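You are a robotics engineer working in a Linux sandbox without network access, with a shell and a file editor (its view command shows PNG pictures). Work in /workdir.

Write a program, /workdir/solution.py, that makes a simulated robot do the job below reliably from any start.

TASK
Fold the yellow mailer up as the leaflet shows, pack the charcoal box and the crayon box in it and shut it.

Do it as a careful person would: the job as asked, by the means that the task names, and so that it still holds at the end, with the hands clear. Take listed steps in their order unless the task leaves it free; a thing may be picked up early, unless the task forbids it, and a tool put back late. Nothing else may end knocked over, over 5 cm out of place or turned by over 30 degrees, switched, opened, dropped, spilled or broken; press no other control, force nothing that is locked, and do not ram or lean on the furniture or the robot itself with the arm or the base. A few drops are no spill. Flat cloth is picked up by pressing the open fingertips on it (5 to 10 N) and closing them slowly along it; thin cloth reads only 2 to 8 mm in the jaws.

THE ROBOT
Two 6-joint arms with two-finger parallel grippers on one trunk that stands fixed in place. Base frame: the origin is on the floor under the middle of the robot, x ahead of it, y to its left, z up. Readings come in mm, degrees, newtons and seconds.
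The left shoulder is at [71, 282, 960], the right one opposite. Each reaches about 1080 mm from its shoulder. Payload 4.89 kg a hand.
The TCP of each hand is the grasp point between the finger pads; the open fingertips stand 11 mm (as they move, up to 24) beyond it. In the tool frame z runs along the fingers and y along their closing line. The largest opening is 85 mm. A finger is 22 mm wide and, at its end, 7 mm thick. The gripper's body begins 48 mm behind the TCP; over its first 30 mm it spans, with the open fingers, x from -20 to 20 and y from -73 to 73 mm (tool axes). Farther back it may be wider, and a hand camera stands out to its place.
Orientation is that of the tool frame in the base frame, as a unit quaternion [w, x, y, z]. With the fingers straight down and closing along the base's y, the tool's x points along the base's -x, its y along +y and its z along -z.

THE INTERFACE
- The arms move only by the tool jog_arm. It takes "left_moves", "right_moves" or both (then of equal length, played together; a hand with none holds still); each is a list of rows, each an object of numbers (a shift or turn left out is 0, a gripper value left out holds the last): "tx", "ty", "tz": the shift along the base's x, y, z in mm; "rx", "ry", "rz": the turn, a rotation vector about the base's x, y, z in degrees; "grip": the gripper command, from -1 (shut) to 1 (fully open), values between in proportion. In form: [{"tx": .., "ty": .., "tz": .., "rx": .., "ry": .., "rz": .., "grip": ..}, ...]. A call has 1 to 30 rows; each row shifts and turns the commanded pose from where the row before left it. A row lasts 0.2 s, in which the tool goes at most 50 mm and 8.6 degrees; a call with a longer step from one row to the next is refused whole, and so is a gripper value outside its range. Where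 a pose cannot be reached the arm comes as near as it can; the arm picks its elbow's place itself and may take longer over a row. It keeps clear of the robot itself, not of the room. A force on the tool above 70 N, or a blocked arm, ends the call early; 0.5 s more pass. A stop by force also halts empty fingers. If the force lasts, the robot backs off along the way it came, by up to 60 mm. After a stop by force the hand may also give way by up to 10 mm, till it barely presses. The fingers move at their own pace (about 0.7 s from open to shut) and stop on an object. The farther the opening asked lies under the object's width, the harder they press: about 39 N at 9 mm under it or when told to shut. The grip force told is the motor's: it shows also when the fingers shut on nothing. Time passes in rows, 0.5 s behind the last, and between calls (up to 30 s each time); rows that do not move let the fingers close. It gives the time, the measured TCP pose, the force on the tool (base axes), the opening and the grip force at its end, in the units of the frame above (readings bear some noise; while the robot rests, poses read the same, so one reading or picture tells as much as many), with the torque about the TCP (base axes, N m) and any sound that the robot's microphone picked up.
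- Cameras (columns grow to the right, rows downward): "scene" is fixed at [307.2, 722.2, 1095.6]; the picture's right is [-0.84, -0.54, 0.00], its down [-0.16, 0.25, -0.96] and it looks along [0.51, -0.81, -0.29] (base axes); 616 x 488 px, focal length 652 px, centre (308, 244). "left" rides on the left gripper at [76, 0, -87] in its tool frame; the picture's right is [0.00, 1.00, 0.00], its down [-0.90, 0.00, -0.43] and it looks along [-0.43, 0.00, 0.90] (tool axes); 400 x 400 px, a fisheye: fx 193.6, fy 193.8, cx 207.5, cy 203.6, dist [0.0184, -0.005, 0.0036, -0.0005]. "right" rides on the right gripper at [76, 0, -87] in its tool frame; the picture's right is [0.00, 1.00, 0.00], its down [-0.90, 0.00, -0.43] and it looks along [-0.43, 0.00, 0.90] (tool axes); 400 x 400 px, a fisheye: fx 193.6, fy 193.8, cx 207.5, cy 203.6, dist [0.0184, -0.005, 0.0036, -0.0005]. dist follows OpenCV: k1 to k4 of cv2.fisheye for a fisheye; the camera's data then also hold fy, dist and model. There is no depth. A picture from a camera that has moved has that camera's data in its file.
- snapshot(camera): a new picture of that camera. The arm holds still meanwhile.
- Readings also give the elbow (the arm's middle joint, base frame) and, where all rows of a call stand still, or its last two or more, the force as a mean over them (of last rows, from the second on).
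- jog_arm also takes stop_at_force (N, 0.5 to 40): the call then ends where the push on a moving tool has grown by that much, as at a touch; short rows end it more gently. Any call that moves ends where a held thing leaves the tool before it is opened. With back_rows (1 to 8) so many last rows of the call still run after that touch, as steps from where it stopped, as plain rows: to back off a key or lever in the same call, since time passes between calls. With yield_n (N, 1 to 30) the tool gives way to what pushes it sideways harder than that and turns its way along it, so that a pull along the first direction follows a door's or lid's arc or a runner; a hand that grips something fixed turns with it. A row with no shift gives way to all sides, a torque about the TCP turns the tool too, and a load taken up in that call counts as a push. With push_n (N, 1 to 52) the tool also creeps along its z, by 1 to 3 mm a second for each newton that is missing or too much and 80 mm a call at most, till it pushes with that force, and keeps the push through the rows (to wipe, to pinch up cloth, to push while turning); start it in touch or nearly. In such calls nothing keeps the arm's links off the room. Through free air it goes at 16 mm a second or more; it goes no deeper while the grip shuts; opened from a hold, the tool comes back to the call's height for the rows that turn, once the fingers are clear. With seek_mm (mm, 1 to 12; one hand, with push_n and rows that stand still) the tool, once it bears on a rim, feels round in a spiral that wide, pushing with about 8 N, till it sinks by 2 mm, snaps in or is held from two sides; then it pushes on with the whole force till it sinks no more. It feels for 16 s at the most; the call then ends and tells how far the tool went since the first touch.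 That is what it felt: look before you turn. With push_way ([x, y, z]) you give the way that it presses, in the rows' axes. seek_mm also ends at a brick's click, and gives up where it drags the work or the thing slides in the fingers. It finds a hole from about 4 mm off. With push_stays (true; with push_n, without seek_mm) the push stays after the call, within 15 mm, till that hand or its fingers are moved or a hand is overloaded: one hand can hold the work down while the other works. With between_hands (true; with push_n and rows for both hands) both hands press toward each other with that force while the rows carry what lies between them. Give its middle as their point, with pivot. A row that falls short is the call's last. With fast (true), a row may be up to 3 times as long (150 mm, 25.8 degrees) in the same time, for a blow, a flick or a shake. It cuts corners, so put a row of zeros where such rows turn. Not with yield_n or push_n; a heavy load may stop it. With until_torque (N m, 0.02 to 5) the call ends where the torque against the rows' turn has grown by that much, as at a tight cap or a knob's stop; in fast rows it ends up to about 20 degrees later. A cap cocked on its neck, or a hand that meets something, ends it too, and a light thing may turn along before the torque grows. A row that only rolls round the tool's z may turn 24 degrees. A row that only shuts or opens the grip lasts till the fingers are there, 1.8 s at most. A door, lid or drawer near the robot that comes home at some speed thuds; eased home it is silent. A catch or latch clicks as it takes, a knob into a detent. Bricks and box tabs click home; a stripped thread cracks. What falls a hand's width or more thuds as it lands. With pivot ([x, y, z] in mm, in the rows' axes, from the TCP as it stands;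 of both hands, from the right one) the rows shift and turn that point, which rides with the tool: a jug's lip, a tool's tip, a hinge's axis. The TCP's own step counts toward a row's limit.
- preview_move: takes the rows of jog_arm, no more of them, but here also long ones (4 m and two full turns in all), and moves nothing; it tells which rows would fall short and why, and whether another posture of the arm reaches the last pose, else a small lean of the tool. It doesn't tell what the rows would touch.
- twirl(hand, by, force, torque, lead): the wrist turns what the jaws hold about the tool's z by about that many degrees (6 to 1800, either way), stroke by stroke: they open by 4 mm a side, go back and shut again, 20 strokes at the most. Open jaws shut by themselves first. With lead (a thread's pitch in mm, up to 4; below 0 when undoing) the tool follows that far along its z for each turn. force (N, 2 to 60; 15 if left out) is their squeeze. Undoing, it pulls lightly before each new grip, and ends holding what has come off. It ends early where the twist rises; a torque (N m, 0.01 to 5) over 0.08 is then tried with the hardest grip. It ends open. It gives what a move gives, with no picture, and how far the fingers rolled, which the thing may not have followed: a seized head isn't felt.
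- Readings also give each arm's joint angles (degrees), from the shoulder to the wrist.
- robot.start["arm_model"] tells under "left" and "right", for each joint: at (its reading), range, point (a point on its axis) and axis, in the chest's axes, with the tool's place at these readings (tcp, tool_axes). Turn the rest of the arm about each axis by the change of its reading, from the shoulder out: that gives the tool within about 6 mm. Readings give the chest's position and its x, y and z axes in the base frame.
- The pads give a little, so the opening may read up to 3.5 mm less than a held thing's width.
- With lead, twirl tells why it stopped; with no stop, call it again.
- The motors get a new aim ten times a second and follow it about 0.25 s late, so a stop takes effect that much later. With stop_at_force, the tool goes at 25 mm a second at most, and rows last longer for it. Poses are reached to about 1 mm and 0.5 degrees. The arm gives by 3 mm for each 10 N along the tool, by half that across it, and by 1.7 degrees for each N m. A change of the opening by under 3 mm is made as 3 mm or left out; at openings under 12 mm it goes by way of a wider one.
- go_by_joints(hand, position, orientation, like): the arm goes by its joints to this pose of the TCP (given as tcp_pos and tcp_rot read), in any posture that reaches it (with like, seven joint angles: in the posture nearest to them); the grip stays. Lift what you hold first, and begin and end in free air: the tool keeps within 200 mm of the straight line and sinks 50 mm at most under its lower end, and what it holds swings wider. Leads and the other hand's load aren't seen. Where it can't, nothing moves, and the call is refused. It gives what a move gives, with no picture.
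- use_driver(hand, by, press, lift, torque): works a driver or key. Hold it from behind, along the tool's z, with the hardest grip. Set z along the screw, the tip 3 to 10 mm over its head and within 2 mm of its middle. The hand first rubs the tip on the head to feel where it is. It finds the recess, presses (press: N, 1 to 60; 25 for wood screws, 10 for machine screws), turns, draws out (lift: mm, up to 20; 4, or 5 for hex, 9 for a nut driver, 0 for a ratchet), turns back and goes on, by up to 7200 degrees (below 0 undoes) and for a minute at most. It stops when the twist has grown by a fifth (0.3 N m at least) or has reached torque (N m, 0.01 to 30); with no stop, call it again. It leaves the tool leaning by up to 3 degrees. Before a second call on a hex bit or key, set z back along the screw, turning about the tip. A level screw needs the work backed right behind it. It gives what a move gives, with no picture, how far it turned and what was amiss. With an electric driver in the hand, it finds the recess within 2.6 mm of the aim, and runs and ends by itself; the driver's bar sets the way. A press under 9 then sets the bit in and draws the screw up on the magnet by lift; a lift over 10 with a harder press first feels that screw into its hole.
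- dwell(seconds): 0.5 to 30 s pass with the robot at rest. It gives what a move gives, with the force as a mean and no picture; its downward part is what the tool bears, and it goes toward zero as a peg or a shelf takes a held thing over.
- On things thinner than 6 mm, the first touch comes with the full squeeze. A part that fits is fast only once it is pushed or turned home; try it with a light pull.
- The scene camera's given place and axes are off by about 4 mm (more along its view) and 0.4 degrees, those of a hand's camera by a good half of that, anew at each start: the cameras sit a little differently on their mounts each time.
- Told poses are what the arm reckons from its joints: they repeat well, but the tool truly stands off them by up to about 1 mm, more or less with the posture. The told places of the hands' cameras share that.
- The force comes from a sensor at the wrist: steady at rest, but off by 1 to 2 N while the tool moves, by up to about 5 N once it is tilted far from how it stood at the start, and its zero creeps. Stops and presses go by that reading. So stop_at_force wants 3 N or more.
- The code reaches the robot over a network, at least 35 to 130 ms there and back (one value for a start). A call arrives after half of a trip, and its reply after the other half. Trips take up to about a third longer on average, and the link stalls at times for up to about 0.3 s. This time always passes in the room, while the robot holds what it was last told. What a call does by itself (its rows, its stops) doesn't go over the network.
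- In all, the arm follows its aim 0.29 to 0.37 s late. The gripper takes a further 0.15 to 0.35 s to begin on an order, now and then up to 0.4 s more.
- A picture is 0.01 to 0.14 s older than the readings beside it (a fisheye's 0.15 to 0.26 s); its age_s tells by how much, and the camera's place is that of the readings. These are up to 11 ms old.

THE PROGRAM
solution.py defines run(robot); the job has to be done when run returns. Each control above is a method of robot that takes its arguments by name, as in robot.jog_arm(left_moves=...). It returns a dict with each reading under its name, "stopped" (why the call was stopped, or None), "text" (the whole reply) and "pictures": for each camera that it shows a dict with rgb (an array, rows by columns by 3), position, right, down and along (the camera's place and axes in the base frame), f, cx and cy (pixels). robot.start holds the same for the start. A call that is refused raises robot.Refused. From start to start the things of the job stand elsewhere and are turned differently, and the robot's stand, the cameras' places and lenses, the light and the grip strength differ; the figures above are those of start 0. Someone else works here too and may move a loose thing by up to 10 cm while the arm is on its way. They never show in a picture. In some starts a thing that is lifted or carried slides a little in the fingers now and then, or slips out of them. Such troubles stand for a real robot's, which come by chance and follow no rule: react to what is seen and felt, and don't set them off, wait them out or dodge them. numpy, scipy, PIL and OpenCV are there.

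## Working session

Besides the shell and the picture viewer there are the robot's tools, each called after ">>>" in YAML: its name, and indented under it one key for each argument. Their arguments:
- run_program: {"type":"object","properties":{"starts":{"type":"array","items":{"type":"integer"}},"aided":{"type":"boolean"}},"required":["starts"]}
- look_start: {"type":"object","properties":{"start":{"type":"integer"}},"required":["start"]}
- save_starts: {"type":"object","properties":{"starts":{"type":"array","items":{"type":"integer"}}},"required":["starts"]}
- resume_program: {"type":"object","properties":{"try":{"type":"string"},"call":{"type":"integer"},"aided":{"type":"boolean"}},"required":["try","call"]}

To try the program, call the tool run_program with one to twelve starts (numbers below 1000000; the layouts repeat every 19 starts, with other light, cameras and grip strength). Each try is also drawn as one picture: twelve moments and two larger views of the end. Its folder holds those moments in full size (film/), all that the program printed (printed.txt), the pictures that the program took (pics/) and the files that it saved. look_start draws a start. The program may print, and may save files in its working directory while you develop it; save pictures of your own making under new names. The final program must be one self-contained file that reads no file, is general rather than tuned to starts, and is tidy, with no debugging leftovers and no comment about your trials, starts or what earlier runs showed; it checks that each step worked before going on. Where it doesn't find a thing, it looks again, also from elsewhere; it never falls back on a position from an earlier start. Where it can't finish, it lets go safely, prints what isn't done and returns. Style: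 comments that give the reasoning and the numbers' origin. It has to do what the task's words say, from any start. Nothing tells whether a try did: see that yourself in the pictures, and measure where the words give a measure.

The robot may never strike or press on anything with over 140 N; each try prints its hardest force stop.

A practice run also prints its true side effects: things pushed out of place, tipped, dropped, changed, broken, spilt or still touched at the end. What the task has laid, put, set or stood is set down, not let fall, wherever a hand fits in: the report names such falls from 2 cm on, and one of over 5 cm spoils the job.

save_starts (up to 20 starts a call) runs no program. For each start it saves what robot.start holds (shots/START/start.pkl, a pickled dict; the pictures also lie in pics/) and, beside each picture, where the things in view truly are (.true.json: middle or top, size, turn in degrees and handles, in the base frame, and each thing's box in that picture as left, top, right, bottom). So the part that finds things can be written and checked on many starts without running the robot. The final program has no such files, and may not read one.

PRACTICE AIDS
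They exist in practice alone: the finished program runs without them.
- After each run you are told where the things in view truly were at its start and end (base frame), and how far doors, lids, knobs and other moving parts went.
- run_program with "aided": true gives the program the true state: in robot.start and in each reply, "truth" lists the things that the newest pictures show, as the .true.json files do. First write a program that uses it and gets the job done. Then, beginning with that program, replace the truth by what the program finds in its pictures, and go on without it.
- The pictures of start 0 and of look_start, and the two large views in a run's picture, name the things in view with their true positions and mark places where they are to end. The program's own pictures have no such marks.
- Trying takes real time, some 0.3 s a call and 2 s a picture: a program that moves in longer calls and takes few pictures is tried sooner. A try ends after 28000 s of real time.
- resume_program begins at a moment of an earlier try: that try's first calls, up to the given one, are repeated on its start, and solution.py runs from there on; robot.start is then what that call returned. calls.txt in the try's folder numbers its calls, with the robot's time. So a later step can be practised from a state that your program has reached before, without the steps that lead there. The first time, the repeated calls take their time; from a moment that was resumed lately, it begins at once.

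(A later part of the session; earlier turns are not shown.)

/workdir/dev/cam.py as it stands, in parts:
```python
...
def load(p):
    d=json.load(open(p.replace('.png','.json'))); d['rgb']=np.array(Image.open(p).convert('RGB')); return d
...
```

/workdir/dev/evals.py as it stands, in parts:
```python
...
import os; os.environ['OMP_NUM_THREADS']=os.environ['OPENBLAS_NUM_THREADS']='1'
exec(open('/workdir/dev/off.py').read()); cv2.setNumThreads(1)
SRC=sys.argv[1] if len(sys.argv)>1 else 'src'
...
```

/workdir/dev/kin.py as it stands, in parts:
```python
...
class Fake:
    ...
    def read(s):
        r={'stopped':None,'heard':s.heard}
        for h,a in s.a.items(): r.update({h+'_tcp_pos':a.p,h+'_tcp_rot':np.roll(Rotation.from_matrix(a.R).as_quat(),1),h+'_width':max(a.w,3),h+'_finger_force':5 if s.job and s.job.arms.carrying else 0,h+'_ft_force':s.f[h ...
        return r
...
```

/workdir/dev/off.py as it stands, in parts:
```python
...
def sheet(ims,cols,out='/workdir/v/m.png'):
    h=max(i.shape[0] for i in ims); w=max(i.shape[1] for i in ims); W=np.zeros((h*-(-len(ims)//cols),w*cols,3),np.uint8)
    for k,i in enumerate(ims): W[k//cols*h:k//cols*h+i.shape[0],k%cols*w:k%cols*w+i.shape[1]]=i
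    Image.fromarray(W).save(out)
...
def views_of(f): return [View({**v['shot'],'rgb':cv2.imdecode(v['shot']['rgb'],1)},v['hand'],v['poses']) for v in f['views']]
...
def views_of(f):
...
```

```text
truly, at the start (base frame, mm): yellow mailer middle [631.0, 72.0, 741.0], turned -80.0 degrees; charcoal box middle [792.0, 328.0, 748.0], turned 64.0 degrees; yellow mailer inside top [634.0, 72.0, 743.0], turned -80.0 degrees; crayon box middle [685.0, -235.0, 748.0], turned 79.0 degrees; yellow mailer left front ear middle [530.0, 167.0, 741.0], turned to -0.0 degrees (shut 90.0, open 0.0); yellow mailer left wall top middle [604.0, 225.0, 741.0], turned to 0.0 degrees (shut 90.0, open 0.0); yellow mailer left inner wall middle [599.0, 258.0, 741.0], turned to 0.0 degrees (shut 90.0, open 0.0); yellow mailer left outer wall middle [610.0, 191.0, 741.0], turned to -0.0 degrees (shut 90.0, open 0.0); yellow mailer front wall middle [548.0, 57.0, 741.0], turned to 0.0 degrees (shut 90.0, open 0.0); yellow mailer left back ear middle [694.0, 195.0, 741.0], turned to 0.0 degrees (shut 90.0, open 0.0); yellow mailer right front ear middle [567.0, -52.0, 741.0], turned to -0.0 degrees (shut 90.0, open 0.0); yellow mailer right inner wall middle [662.0, -114.0, 741.0], turned to 0.0 degrees (shut 90.0, open 0.0); yellow mailer back wall middle [714.0, 86.0, 741.0], turned to -0.0 degrees (shut 90.0, open 0.0); yellow mailer right wall top middle [657.0, -81.0, 741.0], turned to 0.0 degrees (shut 90.0, open 0.0); yellow mailer left lid wing middle [779.0, 200.0, 741.0], turned to 0.0 degrees (shut 90.0, open 0.0); yellow mailer right outer wall middle [651.0, -48.0, 741.0], turned to -0.0 degrees (shut 90.0, open 0.0)
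truly, at the end (base frame, mm): yellow mailer right wall top middle [662.0, -81.0, 803.0], turned to 80.4 degrees (shut 90.0, open 0.0); yellow mailer left wall top middle [657.0, 94.0, 803.0], turned to 82.2 degrees (shut 90.0, open 0.0); yellow mailer right outer wall middle [662.0, -84.0, 772.0], turned to 89.6 degrees (shut 90.0, open 0.0); yellow mailer left outer wall middle [656.0, 98.0, 772.0], turned to 89.6 degrees (shut 90.0, open 0.0); yellow mailer right inner wall middle [662.0, -77.0, 774.0], turned to 98.9 degrees (shut 90.0, open 0.0); yellow mailer right lid wing middle [663.0, -70.0, 778.0], turned to 97.2 degrees (shut 90.0, open 0.0); yellow mailer left inner wall middle [657.0, 91.0, 773.0], turned to 97.1 degrees (shut 90.0, open 0.0); yellow mailer lid middle [660.0, 7.0, 800.0], turned to 91.3 degrees (shut 90.0, open 0.0); yellow mailer front wall middle [605.0, 5.0, 772.0], turned to 89.2 degrees (shut 90.0, open 0.0)
truly, parts that move: yellow mailer left front ear turns from 90 (shut) to 0 (open) degrees: -0 at the start, -11.3 to 153.6 on the way, 89.5 at the end; yellow mailer left wall top turns from 90 (shut) to 0 (open) degrees: 0 at the start, -1 to 83.5 on the way, 82.2 at the end; yellow mailer left inner wall turns from 90 (shut) to 0 (open) degrees: 0 at the start, 0 to 111.4 on the way, 97.1 at the end; yellow mailer left outer wall turns from 90 (shut) to 0 (open) degrees: -0 at the start, -0 to 91.6 on the way, 89.6 at the end; yellow mailer front wall turns from 90 (shut) to 0 (open) degrees: 0 at the start, 0 to 140.3 on the way, 89.2 at the end; yellow mailer left back ear turns from 90 (shut) to 0 (open) degrees: 0 at the start, -0.8 to 154.2 on the way, 89.5 at the end; yellow mailer right front ear turns from 90 (shut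) to 0 (open) degrees: -0 at the start, -11.3 to 150.5 on the way, 89.5 at the end; yellow mailer right inner wall turns from 90 (shut) to 0 (open) degrees: 0 at the start, 0 to 107.2 on the way, 98.9 at the end
The mailer is folded, packed and shut.
calls 360 real 1238s step 15 again {}

start 4063: the program ran to its end; ended at 826 s after 371 calls; force stops 0; side effects: none; picture: runs/061_start4063/film.png
truly, at the start (base frame, mm): yellow mailer middle [674.0, 23.0, 741.0], turned -91.0 degrees; charcoal box middle [793.0, 271.0, 748.0], turned 59.0 degrees; yellow mailer inside top [678.0, 23.0, 743.0], turned -91.0 degrees; crayon box middle [806.0, -187.0, 748.0], turned -43.0 degrees; yellow mailer right inner wall middle [672.0, -165.0, 741.0], turned to 0.0 degrees (shut 90.0, open 0.0); yellow mailer right wall top middle [672.0, -132.0, 741.0], turned to 0.0 degrees (shut 90.0, open 0.0); yellow mailer right outer wall middle [673.0, -98.0, 741.0], turned to -0.0 degrees (shut 90.0, open 0.0); yellow mailer right front ear middle [590.0, -87.0, 741.0], turned to -0.0 degrees (shut 90.0, open 0.0); yellow mailer left inner wall middle [677.0, 212.0, 741.0], turned to 0.0 degrees (shut 90.0, open 0.0); yellow mailer right back ear middle [756.0, -89.0, 741.0], turned to 0.0 degrees (shut 90.0, open 0.0); yellow mailer left wall top middle [676.0, 179.0, 741.0], turned to 0.0 degrees (shut 90.0, open 0.0); yellow mailer left outer wall middle [676.0, 145.0, 741.0], turned to -0.0 degrees (shut 90.0, open 0.0); yellow mailer left front ear middle [593.0, 136.0, 741.0], turned to -0.0 degrees (shut 90.0, open 0.0); yellow mailer left back ear middle [759.0, 134.0, 741.0], turned to 0.0 degrees (shut 90.0, open 0.0); yellow mailer right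 lid wing middle [841.0, -81.0, 741.0], turned to 0.0 degrees (shut 90.0, open 0.0); yellow mailer front wall middle [590.0, 24.0, 741.0], turned to 0.0 degrees (shut 90.0, open 0.0)
truly, at the end (base frame, mm): yellow mailer right wall top middle [661.0, -88.0, 803.0], turned to 80.1 degrees (shut 90.0, open 0.0); yellow mailer left wall top middle [660.0, 88.0, 803.0], turned to 81.7 degrees (shut 90.0, open 0.0); yellow mailer right outer wall middle [661.0, -91.0, 772.0], turned to 89.6 degrees (shut 90.0, open 0.0); yellow mailer left outer wall middle [660.0, 91.0, 772.0], turned to 89.6 degrees (shut 90.0, open 0.0); yellow mailer right inner wall middle [661.0, -84.0, 774.0], turned to 99.1 degrees (shut 90.0, open 0.0); yellow mailer left inner wall middle [660.0, 84.0, 774.0], turned to 97.5 degrees (shut 90.0, open 0.0); yellow mailer lid middle [661.0, 0.0, 800.0], turned to 91.3 degrees (shut 90.0, open 0.0); yellow mailer front wall middle [606.0, 0.0, 772.0], turned to 89.2 degrees (shut 90.0, open 0.0)
truly, parts that move: yellow mailer right inner wall turns from 90 (shut) to 0 (open) degrees: 0 at the start, 0 to 108.6 on the way, 99.1 at the end; yellow mailer right wall top turns from 90 (shut) to 0 (open) degrees: 0 at the start, -1 to 99.1 on the way, 80.1 at the end; yellow mailer right outer wall turns from 90 (shut) to 0 (open) degrees: -0 at the start, -0 to 90.4 on the way, 89.6 at the end; yellow mailer right front ear turns from 90 (shut) to 0 (open) degrees: -0 at the start, -8.4 to 149.5 on the way, 89.5 at the end; yellow mailer left inner wall turns from 90 (shut) to 0 (open) degrees: 0 at the start, 0 to 110.5 on the way, 97.5 at the end; yellow mailer right back ear turns from 90 (shut) to 0 (open) degrees: 0 at the start, -10.8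 to 151.4 on the way, 89.5 at the end; yellow mailer left wall top turns from 90 (shut) to 0 (open) degrees: 0 at the start, -1.1 to 83.1 on the way, 81.7 at the end; yellow mailer left outer wall turns from 90 (shut) to 0 (open) degrees: -0 at the start, -0 to 92.1 on the way, 89.6 at the end
While trying to put the crayon box aside: stopped in row 8 (right hand): the held thing left the tool; the commanded pose is now the measured one
The mailer is folded, packed and shut.
calls 371 real 1180s step 15 again {0: 2}

start 4007: the program ran to its end; ended at 904 s after 401 calls; force stops 0; side effects: none; picture: runs/061_start4007/film.png
truly, at the start (base frame, mm): yellow mailer middle [760.0, 2.0, 741.0], turned 64.0 degrees; charcoal box middle [684.0, 341.0, 748.0], turned 85.0 degrees; yellow mailer inside top [756.0, 4.0, 743.0], turned 64.0 degrees; crayon box middle [792.0, -284.0, 748.0], turned -12.0 degrees; yellow mailer right lid wing middle [655.0, 168.0, 741.0], turned to 0.0 degrees (shut 90.0, open 0.0); yellow mailer right back ear middle [735.0, 139.0, 741.0], turned to 0.0 degrees (shut 90.0, open 0.0); yellow mailer right inner wall middle [843.0, 171.0, 741.0], turned to 0.0 degrees (shut 90.0, open 0.0); yellow mailer right wall top middle [829.0, 141.0, 741.0], turned to 0.0 degrees (shut 90.0, open 0.0); yellow mailer tuck flap middle [539.0, 112.0, 741.0], turned to -0.0 degrees (shut 90.0, open 0.0); yellow mailer lid middle [610.0, 76.0, 741.0], turned to -0.0 degrees (shut 90.0, open 0.0)
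truly, at the end (base frame, mm): yellow mailer right wall top middle [658.0, -88.0, 803.0], turned to 81.3 degrees (shut 90.0, open 0.0); yellow mailer left wall top middle [657.0, 88.0, 803.0], turned to 82.2 degrees (shut 90.0, open 0.0); yellow mailer right outer wall middle [658.0, -91.0, 772.0], turned to 89.6 degrees (shut 90.0, open 0.0); yellow mailer left outer wall middle [657.0, 91.0, 772.0], turned to 89.6 degrees (shut 90.0, open 0.0); yellow mailer right inner wall middle [658.0, -84.0, 774.0], turned to 97.9 degrees (shut 90.0, open 0.0); yellow mailer right lid wing middle [659.0, -76.0, 778.0], turned to 97.9 degrees (shut 90.0, open 0.0); yellow mailer left inner wall middle [657.0, 84.0, 773.0], turned to 97.1 degrees (shut 90.0, open 0.0); yellow mailer lid middle [658.0, 0.0, 800.0], turned to 91.3 degrees (shut 90.0, open 0.0); yellow mailer front wall middle [603.0, 0.0, 772.0], turned to 89.2 degrees (shut 90.0, open 0.0); leaflet middle [1041.0, -71.0, 873.0], turned -106.0 degrees
truly, parts that move: yellow mailer right lid wing turns from 90 (shut) to 0 (open) degrees: 0 at the start, -19.5 to 169 on the way, 97.9 at the end; yellow mailer right back ear turns from 90 (shut) to 0 (open) degrees: 0 at the start, -10.7 to 152.1 on the way, 89.5 at the end; yellow mailer right inner wall turns from 90 (shut) to 0 (open) degrees: 0 at the start, 0 to 107.4 on the way, 97.9 at the end; yellow mailer right wall top turns from 90 (shut) to 0 (open) degrees: 0 at the start, -1.1 to 98.9 on the way, 81.3 at the end; yellow mailer tuck flap turns from 90 (shut) to 0 (open) degrees: -0 at the start, -0 to 115.1 on the way, 88.3 at the end; yellow mailer lid turns from 90 (shut) to 0 (open) degrees: -0 at the start, -20.9 to 91.3 on the way, 91.3 at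 the end; yellow mailer right outer wall turns from 90 (shut) to 0 (open) degrees: -0 at the start, -0 to 90.4 on the way, 89.6 at the end; yellow mailer back wall turns from 90 (shut) to 0 (open) degrees: -0 at the start, -0 to 140.7 on the way, 91.2 at the end
The mailer is folded, packed and shut.
calls 401 real 1329s step 15 again {}

start 4055: the program ran to its end; ended at 836 s after 373 calls; force stops 0; side effects: none; picture: runs/061_start4055/film.png
truly, at the start (base frame, mm): yellow mailer middle [677.0, 42.0, 741.0], turned -151.0 degrees; charcoal box middle [763.0, 327.0, 748.0], turned 3.0 degrees; yellow mailer inside top [679.0, 38.0, 743.0], turned -151.0 degrees; crayon box middle [736.0, -369.0, 748.0], turned -155.0 degrees; yellow mailer front wall middle [637.0, 116.0, 741.0], turned to 0.0 degrees (shut 90.0, open 0.0); yellow mailer left front ear middle [735.0, 168.0, 741.0], turned to -0.0 degrees (shut 90.0, open 0.0); yellow mailer right lid wing middle [668.0, -154.0, 741.0], turned to 0.0 degrees (shut 90.0, open 0.0); yellow mailer right front ear middle [540.0, 62.0, 741.0], turned to -0.0 degrees (shut 90.0, open 0.0); yellow mailer tuck flap middle [795.0, -175.0, 741.0], turned to -0.0 degrees (shut 90.0, open 0.0); yellow mailer left outer wall middle [784.0, 100.0, 741.0], turned to -0.0 degrees (shut 90.0, open 0.0); yellow mailer left wall top middle [813.0, 116.0, 741.0], turned to 0.0 degrees (shut 90.0, open 0.0); yellow mailer lid middle [757.0, -105.0, 741.0], turned to -0.0 degrees (shut 90.0, open 0.0); yellow mailer right back ear middle [619.0, -84.0, 741.0], turned to 0.0 degrees (shut 90.0, open 0.0); yellow mailer left inner wall middle [843.0, 132.0, 741.0], turned to 0.0 degrees (shut 90.0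, open 0.0); yellow mailer right outer wall middle [570.0, -16.0, 741.0], turned to -0.0 degrees (shut 90.0, open 0.0); yellow mailer back wall middle [718.0, -32.0, 741.0], turned to -0.0 degrees (shut 90.0, open 0.0)
truly, at the end (base frame, mm): yellow mailer left wall top middle [654.0, 88.0, 803.0], turned to 81.3 degrees (shut 90.0, open 0.0); yellow mailer right wall top middle [655.0, -87.0, 803.0], turned to 81.0 degrees (shut 90.0, open 0.0); yellow mailer left outer wall middle [654.0, 91.0, 772.0], turned to 89.6 degrees (shut 90.0, open 0.0); yellow mailer right outer wall middle [655.0, -91.0, 772.0], turned to 89.6 degrees (shut 90.0, open 0.0); yellow mailer left inner wall middle [654.0, 84.0, 774.0], turned to 98.0 degrees (shut 90.0, open 0.0); yellow mailer right inner wall middle [655.0, -84.0, 774.0], turned to 98.3 degrees (shut 90.0, open 0.0); yellow mailer right lid wing middle [656.0, -77.0, 778.0], turned to 94.8 degrees (shut 90.0, open 0.0); yellow mailer lid middle [655.0, 0.0, 800.0], turned to 91.3 degrees (shut 90.0, open 0.0); yellow mailer front wall middle [600.0, 0.0, 772.0], turned to 89.2 degrees (shut 90.0, open 0.0); leaflet middle [1044.0, 137.0, 873.0], turned -93.0 degrees
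truly, parts that move: yellow mailer front wall turns from 90 (shut) to 0 (open) degrees: 0 at the start, 0 to 138.6 on the way, 89.2 at the end; yellow mailer left front ear turns from 90 (shut) to 0 (open) degrees: -0 at the start, -7.8 to 152.7 on the way, 89.5 at the end; yellow mailer right lid wing turns from 90 (shut) to 0 (open) degrees: 0 at the start, -19.5 to 168.4 on the way, 94.8 at the end; yellow mailer right front ear turns from 90 (shut) to 0 (open) degrees: -0 at the start, -7.8 to 149.5 on the way, 89.5 at the end; yellow mailer tuck flap turns from 90 (shut) to 0 (open) degrees: -0 at the start, -0.1 to 114.3 on the way, 88.3 at the end; yellow mailer left outer wall turns from 90 (shut) to 0 (open) degrees: -0 at the start, -0 to 91.4 on the way, 89.6 at the end; yellow mailer left wall top turns from 90 (shut) to 0 (open) degrees: 0 at the start, -1.1 to 82.7 on the way, 81.3 at the end; yellow mailer lid turns from 90 (shut) to 0 (open) degrees: -0 at the start, -20.1 to 91.3 on the way, 91.3 at the end
The mailer is folded, packed and shut.
calls 373 real 1237s step 15 again {}

start 4052: the program ran to its end; ended at 864 s after 385 calls; force stops 0; side effects: none; picture: runs/061_start4052/film.png
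truly, at the start (base frame, mm): yellow mailer middle [698.0, 84.0, 741.0], turned 121.0 degrees; charcoal box middle [834.0, 260.0, 748.0], turned -156.0 degrees; yellow mailer inside top [694.0, 82.0, 743.0], turned 121.0 degrees; crayon box middle [720.0, -353.0, 748.0], turned 138.0 degrees; yellow mailer right front ear middle [711.0, 222.0, 741.0], turned to -0.0 degrees (shut 90.0, open 0.0); yellow mailer right inner wall middle [599.0, 245.0, 741.0], turned to 0.0 degrees (shut 90.0, open 0.0); yellow mailer right wall top middle [617.0, 216.0, 741.0], turned to 0.0 degrees (shut 90.0, open 0.0); yellow mailer right outer wall middle [634.0, 187.0, 741.0], turned to -0.0 degrees (shut 90.0, open 0.0); yellow mailer left lid wing middle [608.0, -91.0, 741.0], turned to 0.0 degrees (shut 90.0, open 0.0); yellow mailer front wall middle [769.0, 128.0, 741.0], turned to 0.0 degrees (shut 90.0, open 0.0); yellow mailer left back ear middle [685.0, -55.0, 741.0], turned to 0.0 degrees (shut 90.0, open 0.0); yellow mailer right back ear middle [569.0, 135.0, 741.0], turned to 0.0 degrees (shut 90.0, open 0.0); yellow mailer tuck flap middle [487.0, -45.0, 741.0], turned to -0.0 degrees (shut 90.0, open 0.0); yellow mailer lid middle [555.0, -4.0, 741.0], turned to -0.0 degrees (shut 90.0, open 0.0); yellow mailer back wall middle [625.0, 39.0, 741.0], turned to -0.0 degrees (shut 90.0, open 0.0); yellow mailer left wall top middle [779.0, -49.0, 741.0], turned to 0.0 degrees (shut 90.0, open 0.0)
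truly, at the end (base frame, mm): yellow mailer right wall top middle [652.0, -88.0, 803.0], turned to 81.6 degrees (shut 90.0, open 0.0); yellow mailer left wall top middle [651.0, 88.0, 803.0], turned to 81.4 degrees (shut 90.0, open 0.0); yellow mailer right outer wall middle [652.0, -91.0, 772.0], turned to 89.6 degrees (shut 90.0, open 0.0); yellow mailer left outer wall middle [651.0, 91.0, 772.0], turned to 89.6 degrees (shut 90.0, open 0.0); yellow mailer right inner wall middle [652.0, -84.0, 774.0], turned to 97.7 degrees (shut 90.0, open 0.0); yellow mailer left inner wall middle [651.0, 84.0, 774.0], turned to 97.8 degrees (shut 90.0, open 0.0); yellow mailer right lid wing middle [653.0, -76.0, 778.0], turned to 98.6 degrees (shut 90.0, open 0.0); yellow mailer lid middle [652.0, 0.0, 800.0], turned to 91.3 degrees (shut 90.0, open 0.0); yellow mailer front wall middle [597.0, 0.0, 772.0], turned to 89.2 degrees (shut 90.0, open 0.0)
truly, parts that move: yellow mailer right front ear turns from 90 (shut) to 0 (open) degrees: -0 at the start, -8.4 to 151.4 on the way, 89.5 at the end; yellow mailer right inner wall turns from 90 (shut) to 0 (open) degrees: 0 at the start, 0 to 107.4 on the way, 97.7 at the end; yellow mailer right wall top turns from 90 (shut) to 0 (open) degrees: 0 at the start, -0.8 to 98.9 on the way, 81.6 at the end; yellow mailer right outer wall turns from 90 (shut) to 0 (open) degrees: -0 at the start, -0 to 90.4 on the way, 89.6 at the end; yellow mailer left lid wing turns from 90 (shut) to 0 (open) degrees: 0 at the start, 0 to 168 on the way, 97.4 at the end; yellow mailer front wall turns from 90 (shut) to 0 (open) degrees: 0 at the start, 0 to 138.9 on the way, 89.2 at the end; yellow mailer left back ear turns from 90 (shut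) to 0 (open) degrees: 0 at the start, -0.8 to 155.8 on the way, 89.5 at the end; yellow mailer right back ear turns from 90 (shut) to 0 (open) degrees: 0 at the start, -10.5 to 150.6 on the way, 89.5 at the end
The mailer is folded, packed and shut.
calls 385 real 1294s step 15 again {}

start 4102: the program ran to its end; ended at 944 s after 414 calls; force stops 0; side effects: none; picture: runs/061_start4102/film.png
truly, at the start (base frame, mm): yellow mailer middle [760.0, 2.0, 741.0], turned 64.0 degrees; charcoal box middle [684.0, 341.0, 748.0], turned 85.0 degrees; yellow mailer inside top [756.0, 4.0, 743.0], turned 64.0 degrees; crayon box middle [792.0, -284.0, 748.0], turned -12.0 degrees; yellow mailer tuck flap middle [539.0, 112.0, 741.0], turned to -0.0 degrees (shut 90.0, open 0.0); yellow mailer left inner wall middle [676.0, -167.0, 741.0], turned to 0.0 degrees (shut 90.0, open 0.0); yellow mailer right lid wing middle [655.0, 168.0, 741.0], turned to 0.0 degrees (shut 90.0, open 0.0); yellow mailer left wall top middle [691.0, -137.0, 741.0], turned to 0.0 degrees (shut 90.0, open 0.0); yellow mailer left back ear middle [636.0, -61.0, 741.0], turned to 0.0 degrees (shut 90.0, open 0.0); yellow mailer left outer wall middle [706.0, -107.0, 741.0], turned to -0.0 degrees (shut 90.0, open 0.0); yellow mailer lid middle [610.0, 76.0, 741.0], turned to -0.0 degrees (shut 90.0, open 0.0); yellow mailer left lid wing middle [564.0, -15.0, 741.0], turned to 0.0 degrees (shut 90.0, open 0.0); yellow mailer left front ear middle [785.0, -135.0, 741.0], turned to -0.0 degrees (shut 90.0, open 0.0); yellow mailer right back ear middle [735.0, 139.0, 741.0], turned to 0.0 degrees (shut 90.0, open 0.0); yellow mailer back wall middle [684.0, 40.0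, 741.0], turned to -0.0 degrees (shut 90.0, open 0.0)
truly, at the end (base frame, mm): yellow mailer middle [655.0, -2.0, 741.0], turned -88.0 degrees; yellow mailer right wall top middle [658.0, -89.0, 803.0], turned to 80.7 degrees (shut 90.0, open 0.0); yellow mailer left wall top middle [652.0, 86.0, 803.0], turned to 79.9 degrees (shut 90.0, open 0.0); yellow mailer right outer wall middle [658.0, -93.0, 772.0], turned to 89.6 degrees (shut 90.0, open 0.0); yellow mailer left outer wall middle [652.0, 89.0, 772.0], turned to 89.6 degrees (shut 90.0, open 0.0); yellow mailer right inner wall middle [657.0, -86.0, 774.0], turned to 98.5 degrees (shut 90.0, open 0.0); yellow mailer left inner wall middle [652.0, 82.0, 774.0], turned to 99.3 degrees (shut 90.0, open 0.0); yellow mailer right lid wing middle [658.0, -79.0, 778.0], turned to 96.6 degrees (shut 90.0, open 0.0); yellow mailer lid middle [655.0, -2.0, 800.0], turned to 91.3 degrees (shut 90.0, open 0.0); yellow mailer front wall middle [600.0, -4.0, 772.0], turned to 89.2 degrees (shut 90.0, open 0.0); leaflet middle [1041.0, -71.0, 873.0], turned -106.0 degrees
truly, parts that move: yellow mailer tuck flap turns from 90 (shut) to 0 (open) degrees: -0 at the start, -0 to 111.9 on the way, 88.2 at the end; yellow mailer left inner wall turns from 90 (shut) to 0 (open) degrees: 0 at the start, 0 to 110.7 on the way, 99.3 at the end; yellow mailer right lid wing turns from 90 (shut) to 0 (open) degrees: 0 at the start, -19.2 to 166.6 on the way, 96.6 at the end; yellow mailer left wall top turns from 90 (shut) to 0 (open) degrees: 0 at the start, -0.9 to 84.1 on the way, 79.9 at the end; yellow mailer left back ear turns from 90 (shut) to 0 (open) degrees: 0 at the start, -0.8 to 155.1 on the way, 89.5 at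 the end; yellow mailer left outer wall turns from 90 (shut) to 0 (open) degrees: -0 at the start, -0 to 91.3 on the way, 89.6 at the end; yellow mailer lid turns from 90 (shut) to 0 (open) degrees: -0 at the start, -19.3 to 91.3 on the way, 91.3 at the end; yellow mailer left lid wing turns from 90 (shut) to 0 (open) degrees: 0 at the start, 0 to 169.8 on the way, 98.6 at the end
While trying to pack the charcoal box: stopped in row 10 (left hand): the held thing left the tool; the commanded pose is now the measured one
The mailer is folded, packed and shut.
calls 414 real 1357s step 15 again {12: 2}

start 4133: the program ran to its end; ended at 865 s after 370 calls; force stops 0; side effects: none; picture: runs/061_start4133/film.png
truly, at the start (base frame, mm): yellow mailer middle [772.0, -80.0, 741.0], turned -11.0 degrees; charcoal box middle [688.0, 325.0, 748.0], turned 42.0 degrees; yellow mailer inside top [773.0, -76.0, 743.0], turned -11.0 degrees; crayon box middle [755.0, -303.0, 748.0], turned 160.0 degrees; yellow mailer left front ear middle [647.0, -139.0, 741.0], turned to -0.0 degrees (shut 90.0, open 0.0); yellow mailer left lid wing middle [705.0, 105.0, 741.0], turned to 0.0 degrees (shut 90.0, open 0.0); yellow mailer left inner wall middle [587.0, -43.0, 741.0], turned to 0.0 degrees (shut 90.0, open 0.0); yellow mailer left back ear middle [679.0, 24.0, 741.0], turned to 0.0 degrees (shut 90.0, open 0.0); yellow mailer left wall top middle [620.0, -49.0, 741.0], turned to 0.0 degrees (shut 90.0, open 0.0); yellow mailer left outer wall middle [653.0, -56.0, 741.0], turned to -0.0 degrees (shut 90.0, open 0.0); yellow mailer front wall middle [755.0, -162.0, 741.0], turned to 0.0 degrees (shut 90.0, open 0.0); yellow mailer tuck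 flap middle [821.0, 162.0, 741.0], turned to -0.0 degrees (shut 90.0, open 0.0); yellow mailer lid middle [805.0, 84.0, 741.0], turned to -0.0 degrees (shut 90.0, open 0.0)
truly, at the end (base frame, mm): yellow mailer right wall top middle [656.0, -89.0, 803.0], turned to 81.0 degrees (shut 90.0, open 0.0); yellow mailer left wall top middle [652.0, 86.0, 803.0], turned to 85.4 degrees (shut 90.0, open 0.0); yellow mailer right outer wall middle [656.0, -92.0, 772.0], turned to 89.6 degrees (shut 90.0, open 0.0); yellow mailer left outer wall middle [652.0, 90.0, 772.0], turned to 89.6 degrees (shut 90.0, open 0.0); yellow mailer right inner wall middle [656.0, -85.0, 774.0], turned to 98.2 degrees (shut 90.0, open 0.0); yellow mailer left inner wall middle [652.0, 82.0, 773.0], turned to 93.9 degrees (shut 90.0, open 0.0); yellow mailer right lid wing middle [657.0, -78.0, 778.0], turned to 97.8 degrees (shut 90.0, open 0.0); yellow mailer lid middle [654.0, -1.0, 800.0], turned to 91.3 degrees (shut 90.0, open 0.0); yellow mailer front wall middle [600.0, -3.0, 772.0], turned to 89.2 degrees (shut 90.0, open 0.0)
truly, parts that move: yellow mailer left front ear turns from 90 (shut) to 0 (open) degrees: -0 at the start, -7.7 to 155.2 on the way, 89.5 at the end; yellow mailer left lid wing turns from 90 (shut) to 0 (open) degrees: 0 at the start, 0 to 170.3 on the way, 98.7 at the end; yellow mailer left inner wall turns from 90 (shut) to 0 (open) degrees: 0 at the start, 0 to 110.5 on the way, 93.9 at the end; yellow mailer left back ear turns from 90 (shut) to 0 (open) degrees: 0 at the start, -0.9 to 153 on the way, 89.5 at the end; yellow mailer left wall top turns from 90 (shut) to 0 (open) degrees: 0 at the start, -0.6 to 86.8 on the way, 85.4 at the end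; yellow mailer left outer wall turns from 90 (shut) to 0 (open) degrees: -0 at the start, -0 to 91.7 on the way, 89.6 at the end; yellow mailer front wall turns from 90 (shut) to 0 (open) degrees: 0 at the start, 0 to 138.6 on the way, 89.2 at the end; yellow mailer tuck flap turns from 90 (shut) to 0 (open) degrees: -0 at the start, -0 to 113.5 on the way, 88.3 at the end
The mailer is folded, packed and shut.
calls 370 real 1254s step 15 again {}

start 4008: the program ran to its end; ended at 835 s after 366 calls; force stops 0; side effects: none; picture: runs/061_start4008/film.png
truly, at the start (base frame, mm): yellow mailer middle [684.0, -36.0, 741.0], turned -66.0 degrees; charcoal box middle [699.0, 319.0, 748.0], turned 85.0 degrees; yellow mailer inside top [687.0, -34.0, 743.0], turned -66.0 degrees; crayon box middle [868.0, -338.0, 748.0], turned -64.0 degrees; yellow mailer left inner wall middle [608.0, 137.0, 741.0], turned to 0.0 degrees (shut 90.0, open 0.0); yellow mailer left wall top middle [621.0, 107.0, 741.0], turned to 0.0 degrees (shut 90.0, open 0.0); yellow mailer left outer wall middle [635.0, 76.0, 741.0], turned to -0.0 degrees (shut 90.0, open 0.0); yellow mailer left front ear middle [563.0, 33.0, 741.0], turned to -0.0 degrees (shut 90.0, open 0.0); yellow mailer left back ear middle [715.0, 100.0, 741.0], turned to 0.0 degrees (shut 90.0, open 0.0); yellow mailer right front ear middle [652.0, -171.0, 741.0], turned to -0.0 degrees (shut 90.0, open 0.0); yellow mailer left lid wing middle [796.0, 125.0, 741.0], turned to 0.0 degrees (shut 90.0, open 0.0); yellow mailer right inner wall middle [759.0, -208.0, 741.0], turned to 0.0 degrees (shut 90.0, open 0.0); yellow mailer right wall top middle [746.0, -178.0, 741.0], turned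 to 0.0 degrees (shut 90.0, open 0.0); yellow mailer front wall middle [606.0, -70.0, 741.0], turned to 0.0 degrees (shut 90.0, open 0.0); yellow mailer right outer wall middle [732.0, -147.0, 741.0], turned to -0.0 degrees (shut 90.0, open 0.0); yellow mailer back wall middle [761.0, -2.0, 741.0], turned to -0.0 degrees (shut 90.0, open 0.0)
truly, at the end (base frame, mm): yellow mailer middle [660.0, 3.0, 741.0], turned -88.0 degrees; yellow mailer right wall top middle [663.0, -85.0, 803.0], turned to 80.9 degrees (shut 90.0, open 0.0); yellow mailer left wall top middle [657.0, 90.0, 803.0], turned to 78.7 degrees (shut 90.0, open 0.0); yellow mailer right outer wall middle [663.0, -88.0, 772.0], turned to 89.6 degrees (shut 90.0, open 0.0); yellow mailer left outer wall middle [657.0, 94.0, 772.0], turned to 89.7 degrees (shut 90.0, open 0.0); yellow mailer right inner wall middle [662.0, -81.0, 774.0], turned to 98.4 degrees (shut 90.0, open 0.0); yellow mailer left inner wall middle [657.0, 86.0, 774.0], turned to 100.4 degrees (shut 90.0, open 0.0); yellow mailer right lid wing middle [663.0, -74.0, 778.0], turned to 97.7 degrees (shut 90.0, open 0.0); yellow mailer lid middle [660.0, 3.0, 800.0], turned to 91.3 degrees (shut 90.0, open 0.0); yellow mailer tuck flap middle [608.0, 1.0, 771.0], turned to 88.2 degrees (shut 90.0, open 0.0); yellow mailer front wall middle [605.0, 1.0, 772.0], turned to 89.3 degrees (shut 90.0, open 0.0); yellow mailer back wall middle [713.0, 4.0, 772.0], turned to 91.1 degrees (shut 90.0, open 0.0)
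truly, parts that move: yellow mailer left inner wall turns from 90 (shut) to 0 (open) degrees: 0 at the start, 0 to 113.3 on the way, 100.4 at the end; yellow mailer left wall top turns from 90 (shut) to 0 (open) degrees: 0 at the start, -0.7 to 80 on the way, 78.7 at the end; yellow mailer left outer wall turns from 90 (shut) to 0 (open) degrees: -0 at the start, -0 to 92.2 on the way, 89.7 at the end; yellow mailer left front ear turns from 90 (shut) to 0 (open) degrees: -0 at the start, -5.8 to 155.3 on the way, 89.5 at the end; yellow mailer left back ear turns from 90 (shut) to 0 (open) degrees: 0 at the start, -0.8 to 154.5 on the way, 89.5 at the end; yellow mailer right front ear turns from 90 (shut) to 0 (open) degrees: -0 at the start, -5.8 to 151.3 on the way, 89.5 at the end; yellow mailer left lid wing turns from 90 (shut) to 0 (open) degrees: 0 at the start, 0 to 169.8 on the way, 98.4 at the end; yellow mailer right inner wall turns from 90 (shut) to 0 (open) degrees: 0 at the start, 0 to 109.9 on the way, 98.4 at the end
The mailer is folded, packed and shut.
calls 366 real 1218s step 15 again {}

start 4092: the program ran to its end; ended at 834 s after 359 calls; force stops 0; side effects: none; picture: runs/061_start4092/film.png
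truly, at the start (base frame, mm): yellow mailer middle [631.0, 43.0, 741.0], turned -92.0 degrees; charcoal box middle [793.0, 324.0, 748.0], turned -100.0 degrees; yellow mailer inside top [635.0, 43.0, 743.0], turned -92.0 degrees; crayon box middle [793.0, -208.0, 748.0], turned 114.0 degrees; yellow mailer left inner wall middle [636.0, 231.0, 741.0], turned to 0.0 degrees (shut 90.0, open 0.0); yellow mailer left front ear middle [551.0, 156.0, 741.0], turned to -0.0 degrees (shut 90.0, open 0.0); yellow mailer left wall top middle [635.0, 198.0, 741.0], turned to 0.0 degrees (shut 90.0, open 0.0); yellow mailer left outer wall middle [634.0, 164.0, 741.0], turned to -0.0 degrees (shut 90.0, open 0.0); yellow mailer left back ear middle [717.0, 152.0, 741.0], turned to 0.0 degrees (shut 90.0, open 0.0); yellow mailer right front ear middle [545.0, -66.0, 741.0], turned to -0.0 degrees (shut 90.0, open 0.0); yellow mailer right inner wall middle [626.0, -146.0, 741.0], turned to 0.0 degrees (shut 90.0, open 0.0); yellow mailer front wall middle [547.0, 45.0, 741.0], turned to 0.0 degrees (shut 90.0, open 0.0); yellow mailer right wall top middle [627.0, -113.0, 741.0], turned to 0.0 degrees (shut 90.0, open 0.0); yellow mailer right outer wall middle [628.0, -79.0, 741.0], turned to -0.0 degrees (shut 90.0, open 0.0); yellow mailer right back ear middle [711.0, -71.0, 741.0], turned to 0.0 degrees (shut 90.0, open 0.0); yellow mailer back wall middle [716.0, 41.0, 741.0], turned to -0.0 degrees (shut 90.0, open 0.0)
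truly, at the end (base frame, mm): yellow mailer middle [656.0, 5.0, 741.0], turned -90.0 degrees; yellow mailer right wall top middle [656.0, -83.0, 803.0], turned to 81.0 degrees (shut 90.0, open 0.0); yellow mailer left wall top middle [657.0, 92.0, 803.0], turned to 83.7 degrees (shut 90.0, open 0.0); yellow mailer right outer wall middle [656.0, -86.0, 772.0], turned to 89.6 degrees (shut 90.0, open 0.0); yellow mailer left outer wall middle [657.0, 96.0, 772.0], turned to 89.6 degrees (shut 90.0, open 0.0); yellow mailer right inner wall middle [656.0, -79.0, 774.0], turned to 98.2 degrees (shut 90.0, open 0.0); yellow mailer left inner wall middle [657.0, 89.0, 773.0], turned to 95.6 degrees (shut 90.0, open 0.0); yellow mailer right lid wing middle [657.0, -72.0, 778.0], turned to 97.5 degrees (shut 90.0, open 0.0); yellow mailer lid middle [657.0, 5.0, 800.0], turned to 91.3 degrees (shut 90.0, open 0.0); yellow mailer front wall middle [602.0, 5.0, 772.0], turned to 89.2 degrees (shut 90.0, open 0.0); leaflet middle [1064.0, 66.0, 873.0], turned -89.0 degrees
truly, parts that move: yellow mailer left inner wall turns from 90 (shut) to 0 (open) degrees: 0 at the start, 0 to 110.9 on the way, 95.6 at the end; yellow mailer left front ear turns from 90 (shut) to 0 (open) degrees: -0 at the start, -7 to 154 on the way, 89.5 at the end; yellow mailer left wall top turns from 90 (shut) to 0 (open) degrees: 0 at the start, -0.9 to 85.1 on the way, 83.7 at the end; yellow mailer left outer wall turns from 90 (shut) to 0 (open) degrees: -0 at the start, -0 to 91.9 on the way, 89.6 at the end; yellow mailer left back ear turns from 90 (shut) to 0 (open) degrees: 0 at the start, -0.8 to 151.7 on the way, 89.5 at the end; yellow mailer right front ear turns from 90 (shut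) to 0 (open) degrees: -0 at the start, -7 to 150.3 on the way, 89.5 at the end; yellow mailer right inner wall turns from 90 (shut) to 0 (open) degrees: 0 at the start, 0 to 108.2 on the way, 98.2 at the end; yellow mailer front wall turns from 90 (shut) to 0 (open) degrees: 0 at the start, 0 to 138.2 on the way, 89.2 at the end
The mailer is folded, packed and shut.
calls 359 real 1200s step 15 again {}
```

```bash
cd /workdir && for s in 2015 4102 4063; do echo == $s; grep -B3 -A3 -E "(pack|put_aside|pick) .*STOP.*left the" runs/061_start$s/log.txt | cut -c1-170; done; for d in runs/061_start*; do echo "${d##*start} search: $(grep SEARCH $d/log.txt | awk '{print $3 substr($2,1,2)}' | sort | head -3 | tr '\n' ' ') share: $(grep 'FIT mailer' $d/log.txt | awk '{print $3}' | sort | head -4 | tr '\n' ' ') $(grep LID $d/log.txt)"; done
```

```text
== 2015
9 pick R 
10 pick R w48.0/18N cr=684,-235,750,79
11 pick R w48.0/18N cr=684,-235,767,79
12 put_aside R cr=684,-258,748,67 STOP stopped in row 6 (right hand): the held thing left the tool; the commanded pose is now the
--- SETBACK stopped in row 6 (right hand): the held thing left the tool; the commanded pose is now the measured one
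13 withdraw R 
14 withdraw R 
--
288 pick L 
289 pick L w39.2/14N ch=689,387,750,0
290 pick L w39.2/14N ch=689,387,767,0
291 pack L ch=624,161,748,-88 cr=655,7,751,2 STOP stopped in row 20 (left hand): the held thing left the tool; the commanded pose is now the
--- SETBACK stopped in row 20 (left hand): the held thing left the tool; the commanded pose is now the measured one
292 withdraw L 
293 withdraw L 
== 4102
304 pick L 
305 pick L w39.6/10N ch=688,379,750,1
306 pick L w39.6/10N ch=688,379,767,1
307 pack L ch=656,311,748,-40 STOP stopped in row 10 (left hand): the held thing left the tool; the commanded pose is now the
--- SETBACK stopped in row 10 (left hand): the held thing left the tool; the commanded pose is now the measured one
308 withdraw L 
309 withdraw L 
== 4063
9 pick R 
10 pick R w48.1/18N cr=806,-187,749,-43
11 pick R w48.1/17N cr=806,-187,766,-43
12 put_aside R cr=769,-248,748,-30 STOP stopped in row 8 (right hand): the held thing left the tool; the commanded pose is now the
--- SETBACK stopped in row 8 (right hand): the held thing left the tool; the commanded pose is now the measured one
13 withdraw R 
14 withdraw R 
2015 search: 1.24cr 1.80ch 2.08ch  share: 0.80 0.82 0.84 0.85     LID [-541, -418, -226, -72, 0, 0]
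4007 search: 2.13ch 2.13ch 2.38ma  share: 0.54 0.62 0.75 0.75     LID [-514, -382, -208, -62, 0, 0]
4008 search: 2.22ch 2.30ma 2.30ma  share: 0.79 0.82 0.82 0.83     LID [-502, -325, -162, -24, 0, 0]
4050 search: 1.97ch 2.19ch 2.34ch  share: 0.80 0.83 0.83 0.85     LID [-513, -334, -163, -25, 0, 0]
4052 search: 1.95ch 2.19ch 2.43ch  share: 0.81 0.82 0.84 0.85     LID [-606, -385, -207, -65, 0, 0]
4055 search: 2.11ch 2.18ch 2.28ch  share: 0.81 0.83 0.83 0.86     LID [-551, -375, -193, -44, 0, 0]
4063 search: 2.11ch 2.41ch 2.42ma  share: 0.85 0.86 0.87 0.87     LID [-580, -372, -196, -46, 0, 0]
4086 search: 2.20ch 2.33ch 2.42ma  share: 0.81 0.82 0.82 0.85     LID [-512, -330, -169, -33, 0, 0]
4092 search: 2.21ch 2.23ch 2.23ch  share: 0.80 0.82 0.82 0.83     LID [-510, -346, -174, -38, 0, 0]
4102 search: 1.97ch 2.04ch 2.09ch  share: 0.87 0.87 0.88 0.89     LID [-607, -427, -249, -96, 0, 1]
4117 search: 1.91ch 2.14ch 2.28ch  share: 0.82 0.84 0.85 0.85     LID [-579, -447, -257, -98, 0, 5]
4133 search: 2.09ch 2.17ch 2.35ma  share: 0.84 0.84 0.86 0.86     LID [-505, -330, -174, -32, 0, 0]
```

```bash
cd /workdir && cat dev/faults.py dev/mkf.py; cat > /tmp/q.py <<'E'
exec(open('/workdir/dev/off.py').read())
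ims=[]
for d in sorted(glob.glob('/workdir/runs/0[45]*/extra.pkl')):
    for f in pickle.load(open(d,'rb')):
        if f['what']!='packed': continue
        T=f['truth'].get(f['thing'])
        if T and T['tilt']>5:
            print(d,f['n'],f['thing'],T['centre'],T['yaw'],T['tilt'])
            im=views_of(f)[0].shot['rgb'][60:320,20:380].copy(); cv2.putText(im,d.split('/')[-2]+' %d'%f['n'],(2,14),0,.45,(255,255,255),1); ims.append(im)
sheet(ims[:12],4)
E
python3 /tmp/q.py
```

```text
# ======== staged mishaps for practising recovery (dev only) ========
import textwrap
def _variant(fn,*subs):
    src=textwrap.dedent(SOURCES[fn])
    for a,b in subs:
        assert a in src,a
        src=src.replace(a,b)
    g={}; exec(src,globals(),g); return g[fn]
def _once(fn,bad,when=lambda *a:True):
    good=getattr(Job,fn); used=[]
    def f(job,*a):
        if not used and when(*a): used.append(1); SPY.say('--- STAGED',fn,a); return bad(job,*a)
        return good(job,*a)
    f.__name__=fn; setattr(Job,fn,f)
def _drop(name,*path):
    body=f"""arms.travel(s, hand(230, lane, 22), hand(185, lane, 84), {', '.join('hand(%s)'%p for p in path)}, speed=25, rest=1)
    arms.carrying = None; arms.grip(s, width + 10); arms.grip(s, width - 4); raise Slipped('staged')
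    arms.travel(s, hand(230, lane, 22)"""
    _once('pack',_variant('pack',("arms.travel(s, hand(230, lane, 22)",body)),lambda n:n==name)
def _lid(flap):
    _once('shut_lid',_variant('shut_lid',("((50, 44), (65, 40), (80, 36), (95, 32), (105, 30), (118, 29))",f"[q for q in ((50, 44), (65, 40), (80, 36), (95, 32), (105, 30)) if q[0]<={flap}]"),("astride(lid, 118, 29)",f"astride(lid, {flap}, r)")))
def _shove(fn,side,by,turn):
    good=getattr(Job,fn)
    def bad(job,s):
        good(job,s); a=job.arms; h=-s; a.let_up(h); a.shift(h,-Z*18,speed=3,touch=12); a.shift(h,-Z*2); p,R,w=a.aim[h]
        a.move(h,(p+by,rot(Z,turn)@R,w),speed=8); a.bear_down(h,25)
    _once(fn,bad,lambda s:s==side)
def _far(name,by):
    good=Job.park
    def bad(job,n):
        a=job.arms; s=job.hand_for[n]; spot=frame_of(job.boxes[n]).origin
        path=[place(spot+X*b+Z*25,tool_axes(-Z+X*.6,-X),0) for b in np.maximum(range(-60,by+1,10),0)]
        a.travel(s,backed(path[0],130),path[0]); a.push_along(s,path,-Z,8); a.move(s,backed(a.aim[s],90,60)); good(job,n)
    _once('park',bad,lambda n:n==name)
FAULTS={
 'far_crayon':lambda:_far('crayon box',100), 'far_char':lambda:_far('charcoal box',100),
 'crayon_near':lambda:_drop('crayon box','122,lane,84'), 'crayon_near2':lambda:_drop('crayon box','150,lane,84'), 'crayon_side':lambda:_drop('crayon box','40,lane,84'),
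 'char_near':lambda:_drop('charcoal box','160,lane,84'), 'char_lean':lambda:_drop('charcoal box','120,lane,84'),
 'lid80':lambda:_lid(80), 'lid95':lambda:_lid(95),
 'lidabort0':lambda:_once('shut_lid',_variant('shut_lid',("self.bend_flap()\n","self.bend_flap(); raise Blocked('staged')\n"))),
 'lidabort48':lambda:_once('shut_lid',_variant('shut_lid',("if arms.width(LEFT) > arms.aim[LEFT][2] + 8:","if flap == 80:"))),
 'lidabort66':lambda:_once('shut_lid',_variant('shut_lid',("width = arms.aim[LEFT][2]\n","raise Blocked('staged')\n"))),
 'crayon_front':lambda:_drop('crayon box','0,lane,84'), 'crayon_berth':lambda:_drop('crayon box','0,lane,84','0,v,84','0,v,60'),
 'crayon_wall':lambda:_drop('crayon box','100,lane,84'),
 'char_front':lambda:_drop('charcoal box','0,lane,84'), 'char_out':lambda:_drop('charcoal box','170,lane,84'),
 'char_wall':lambda:_drop('charcoal box','60,lane,84'),
 'none':lambda:None, 'char_berth':lambda:_drop('charcoal box','0,lane,84','0,v,84','0,v,60'),
 'char_back':lambda:_once('pack',_variant('pack',("        self.set_down(s, 11)"[4:],"    raise Blocked('staged')"),("berth['h'] + 14","80")),lambda n:n=='charcoal box'),
 'lidajar':lambda:_once('shut_lid',_variant('shut_lid',("(75, 83, 88, 92, 95)","(75, 80)"),("on_lid(80, 80, -8, 30)","on_lid(70, 80, -8, 30)"))),
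 'lidajar86':lambda:_once('shut_lid',_variant('shut_lid',("(75, 83, 88, 92, 95)","(75, 80, 86)"),("on_lid(80, 80, -8, 30)","on_lid(70, 80, -8, 30)"))),
 'shove':lambda:_shove('ears',LEFT,np.array([25,55,0.]),10),
}
_run2=run
def run(robot):
    m=[t for t in robot.start['truth'] if t['name']=='yellow mailer'][0]['centre']
    name=min(PLAN,key=lambda q:np.hypot(q[0]-m[0],q[1]-m[1]))[2]; print('STAGED',name)
    keep=dict(Job.__dict__); FAULTS[name](); globals()['STOP_AT']=2 if name[:3]=='far' else None
    try: _run2(robot)
    finally:
        for k in('pack','shut_lid','ears','park'): setattr(Job,k,keep[k])
#!/usr/bin/env python3
"""mkf.py FAULT0 FAULT1 ... : append staged mishaps to the built solution.py, one per layout 0.."""
import sys,json,glob,ast
src=open('/workdir/solution.py').read(); plan=[]
for i,f in enumerate(sys.argv[1:]):
    if f=='-': continue
    t=[t for t in json.load(open(glob.glob(f'/workdir/shots/{i}/pics/000_scene.true.json')[0]))['things'] if t['name']=='yellow mailer'][0]
    plan.append((*t['centre'][:2],f))
L=src.splitlines(True); S={}
for c in ast.parse(src).body:
    if isinstance(c,ast.ClassDef) and c.name=='Job':
        for n in c.body:
            if isinstance(n,ast.FunctionDef) and n.name in('pack','shut_lid'): S[n.name]=''.join(L[n.lineno-1:n.end_lineno])
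src+=f'SOURCES={S!r}\nPLAN={plan!r}\n'+open('/workdir/dev/faults.py').read()
g={}; exec(compile(src,'solution.py','exec'),g)
for f in g['FAULTS'].values(): f()
open('/workdir/solution.py','w').write(src); print(plan)
/workdir/runs/049_start10/extra.pkl 310 charcoal box [618.0, 54.0, 800.0] -86.0 31
/workdir/runs/049_start5/extra.pkl 301 crayon box [633.0, 0.0, 780.0] -179.0 48
/workdir/runs/049_start8/extra.pkl 308 charcoal box [662.0, 3.0, 768.0] -92.0 180
/workdir/runs/050_start10/extra.pkl 309 charcoal box [629.0, 57.0, 800.0] -88.0 32
/workdir/runs/050_start4/extra.pkl 294 charcoal box [642.0, 6.0, 763.0] -88.0 11
/workdir/runs/050_start7/extra.pkl 290 charcoal box [626.0, 131.0, 786.0] 92.0 39
/workdir/runs/050_start9/extra.pkl 277 crayon box [634.0, -143.0, 748.0] 177.0 180
```

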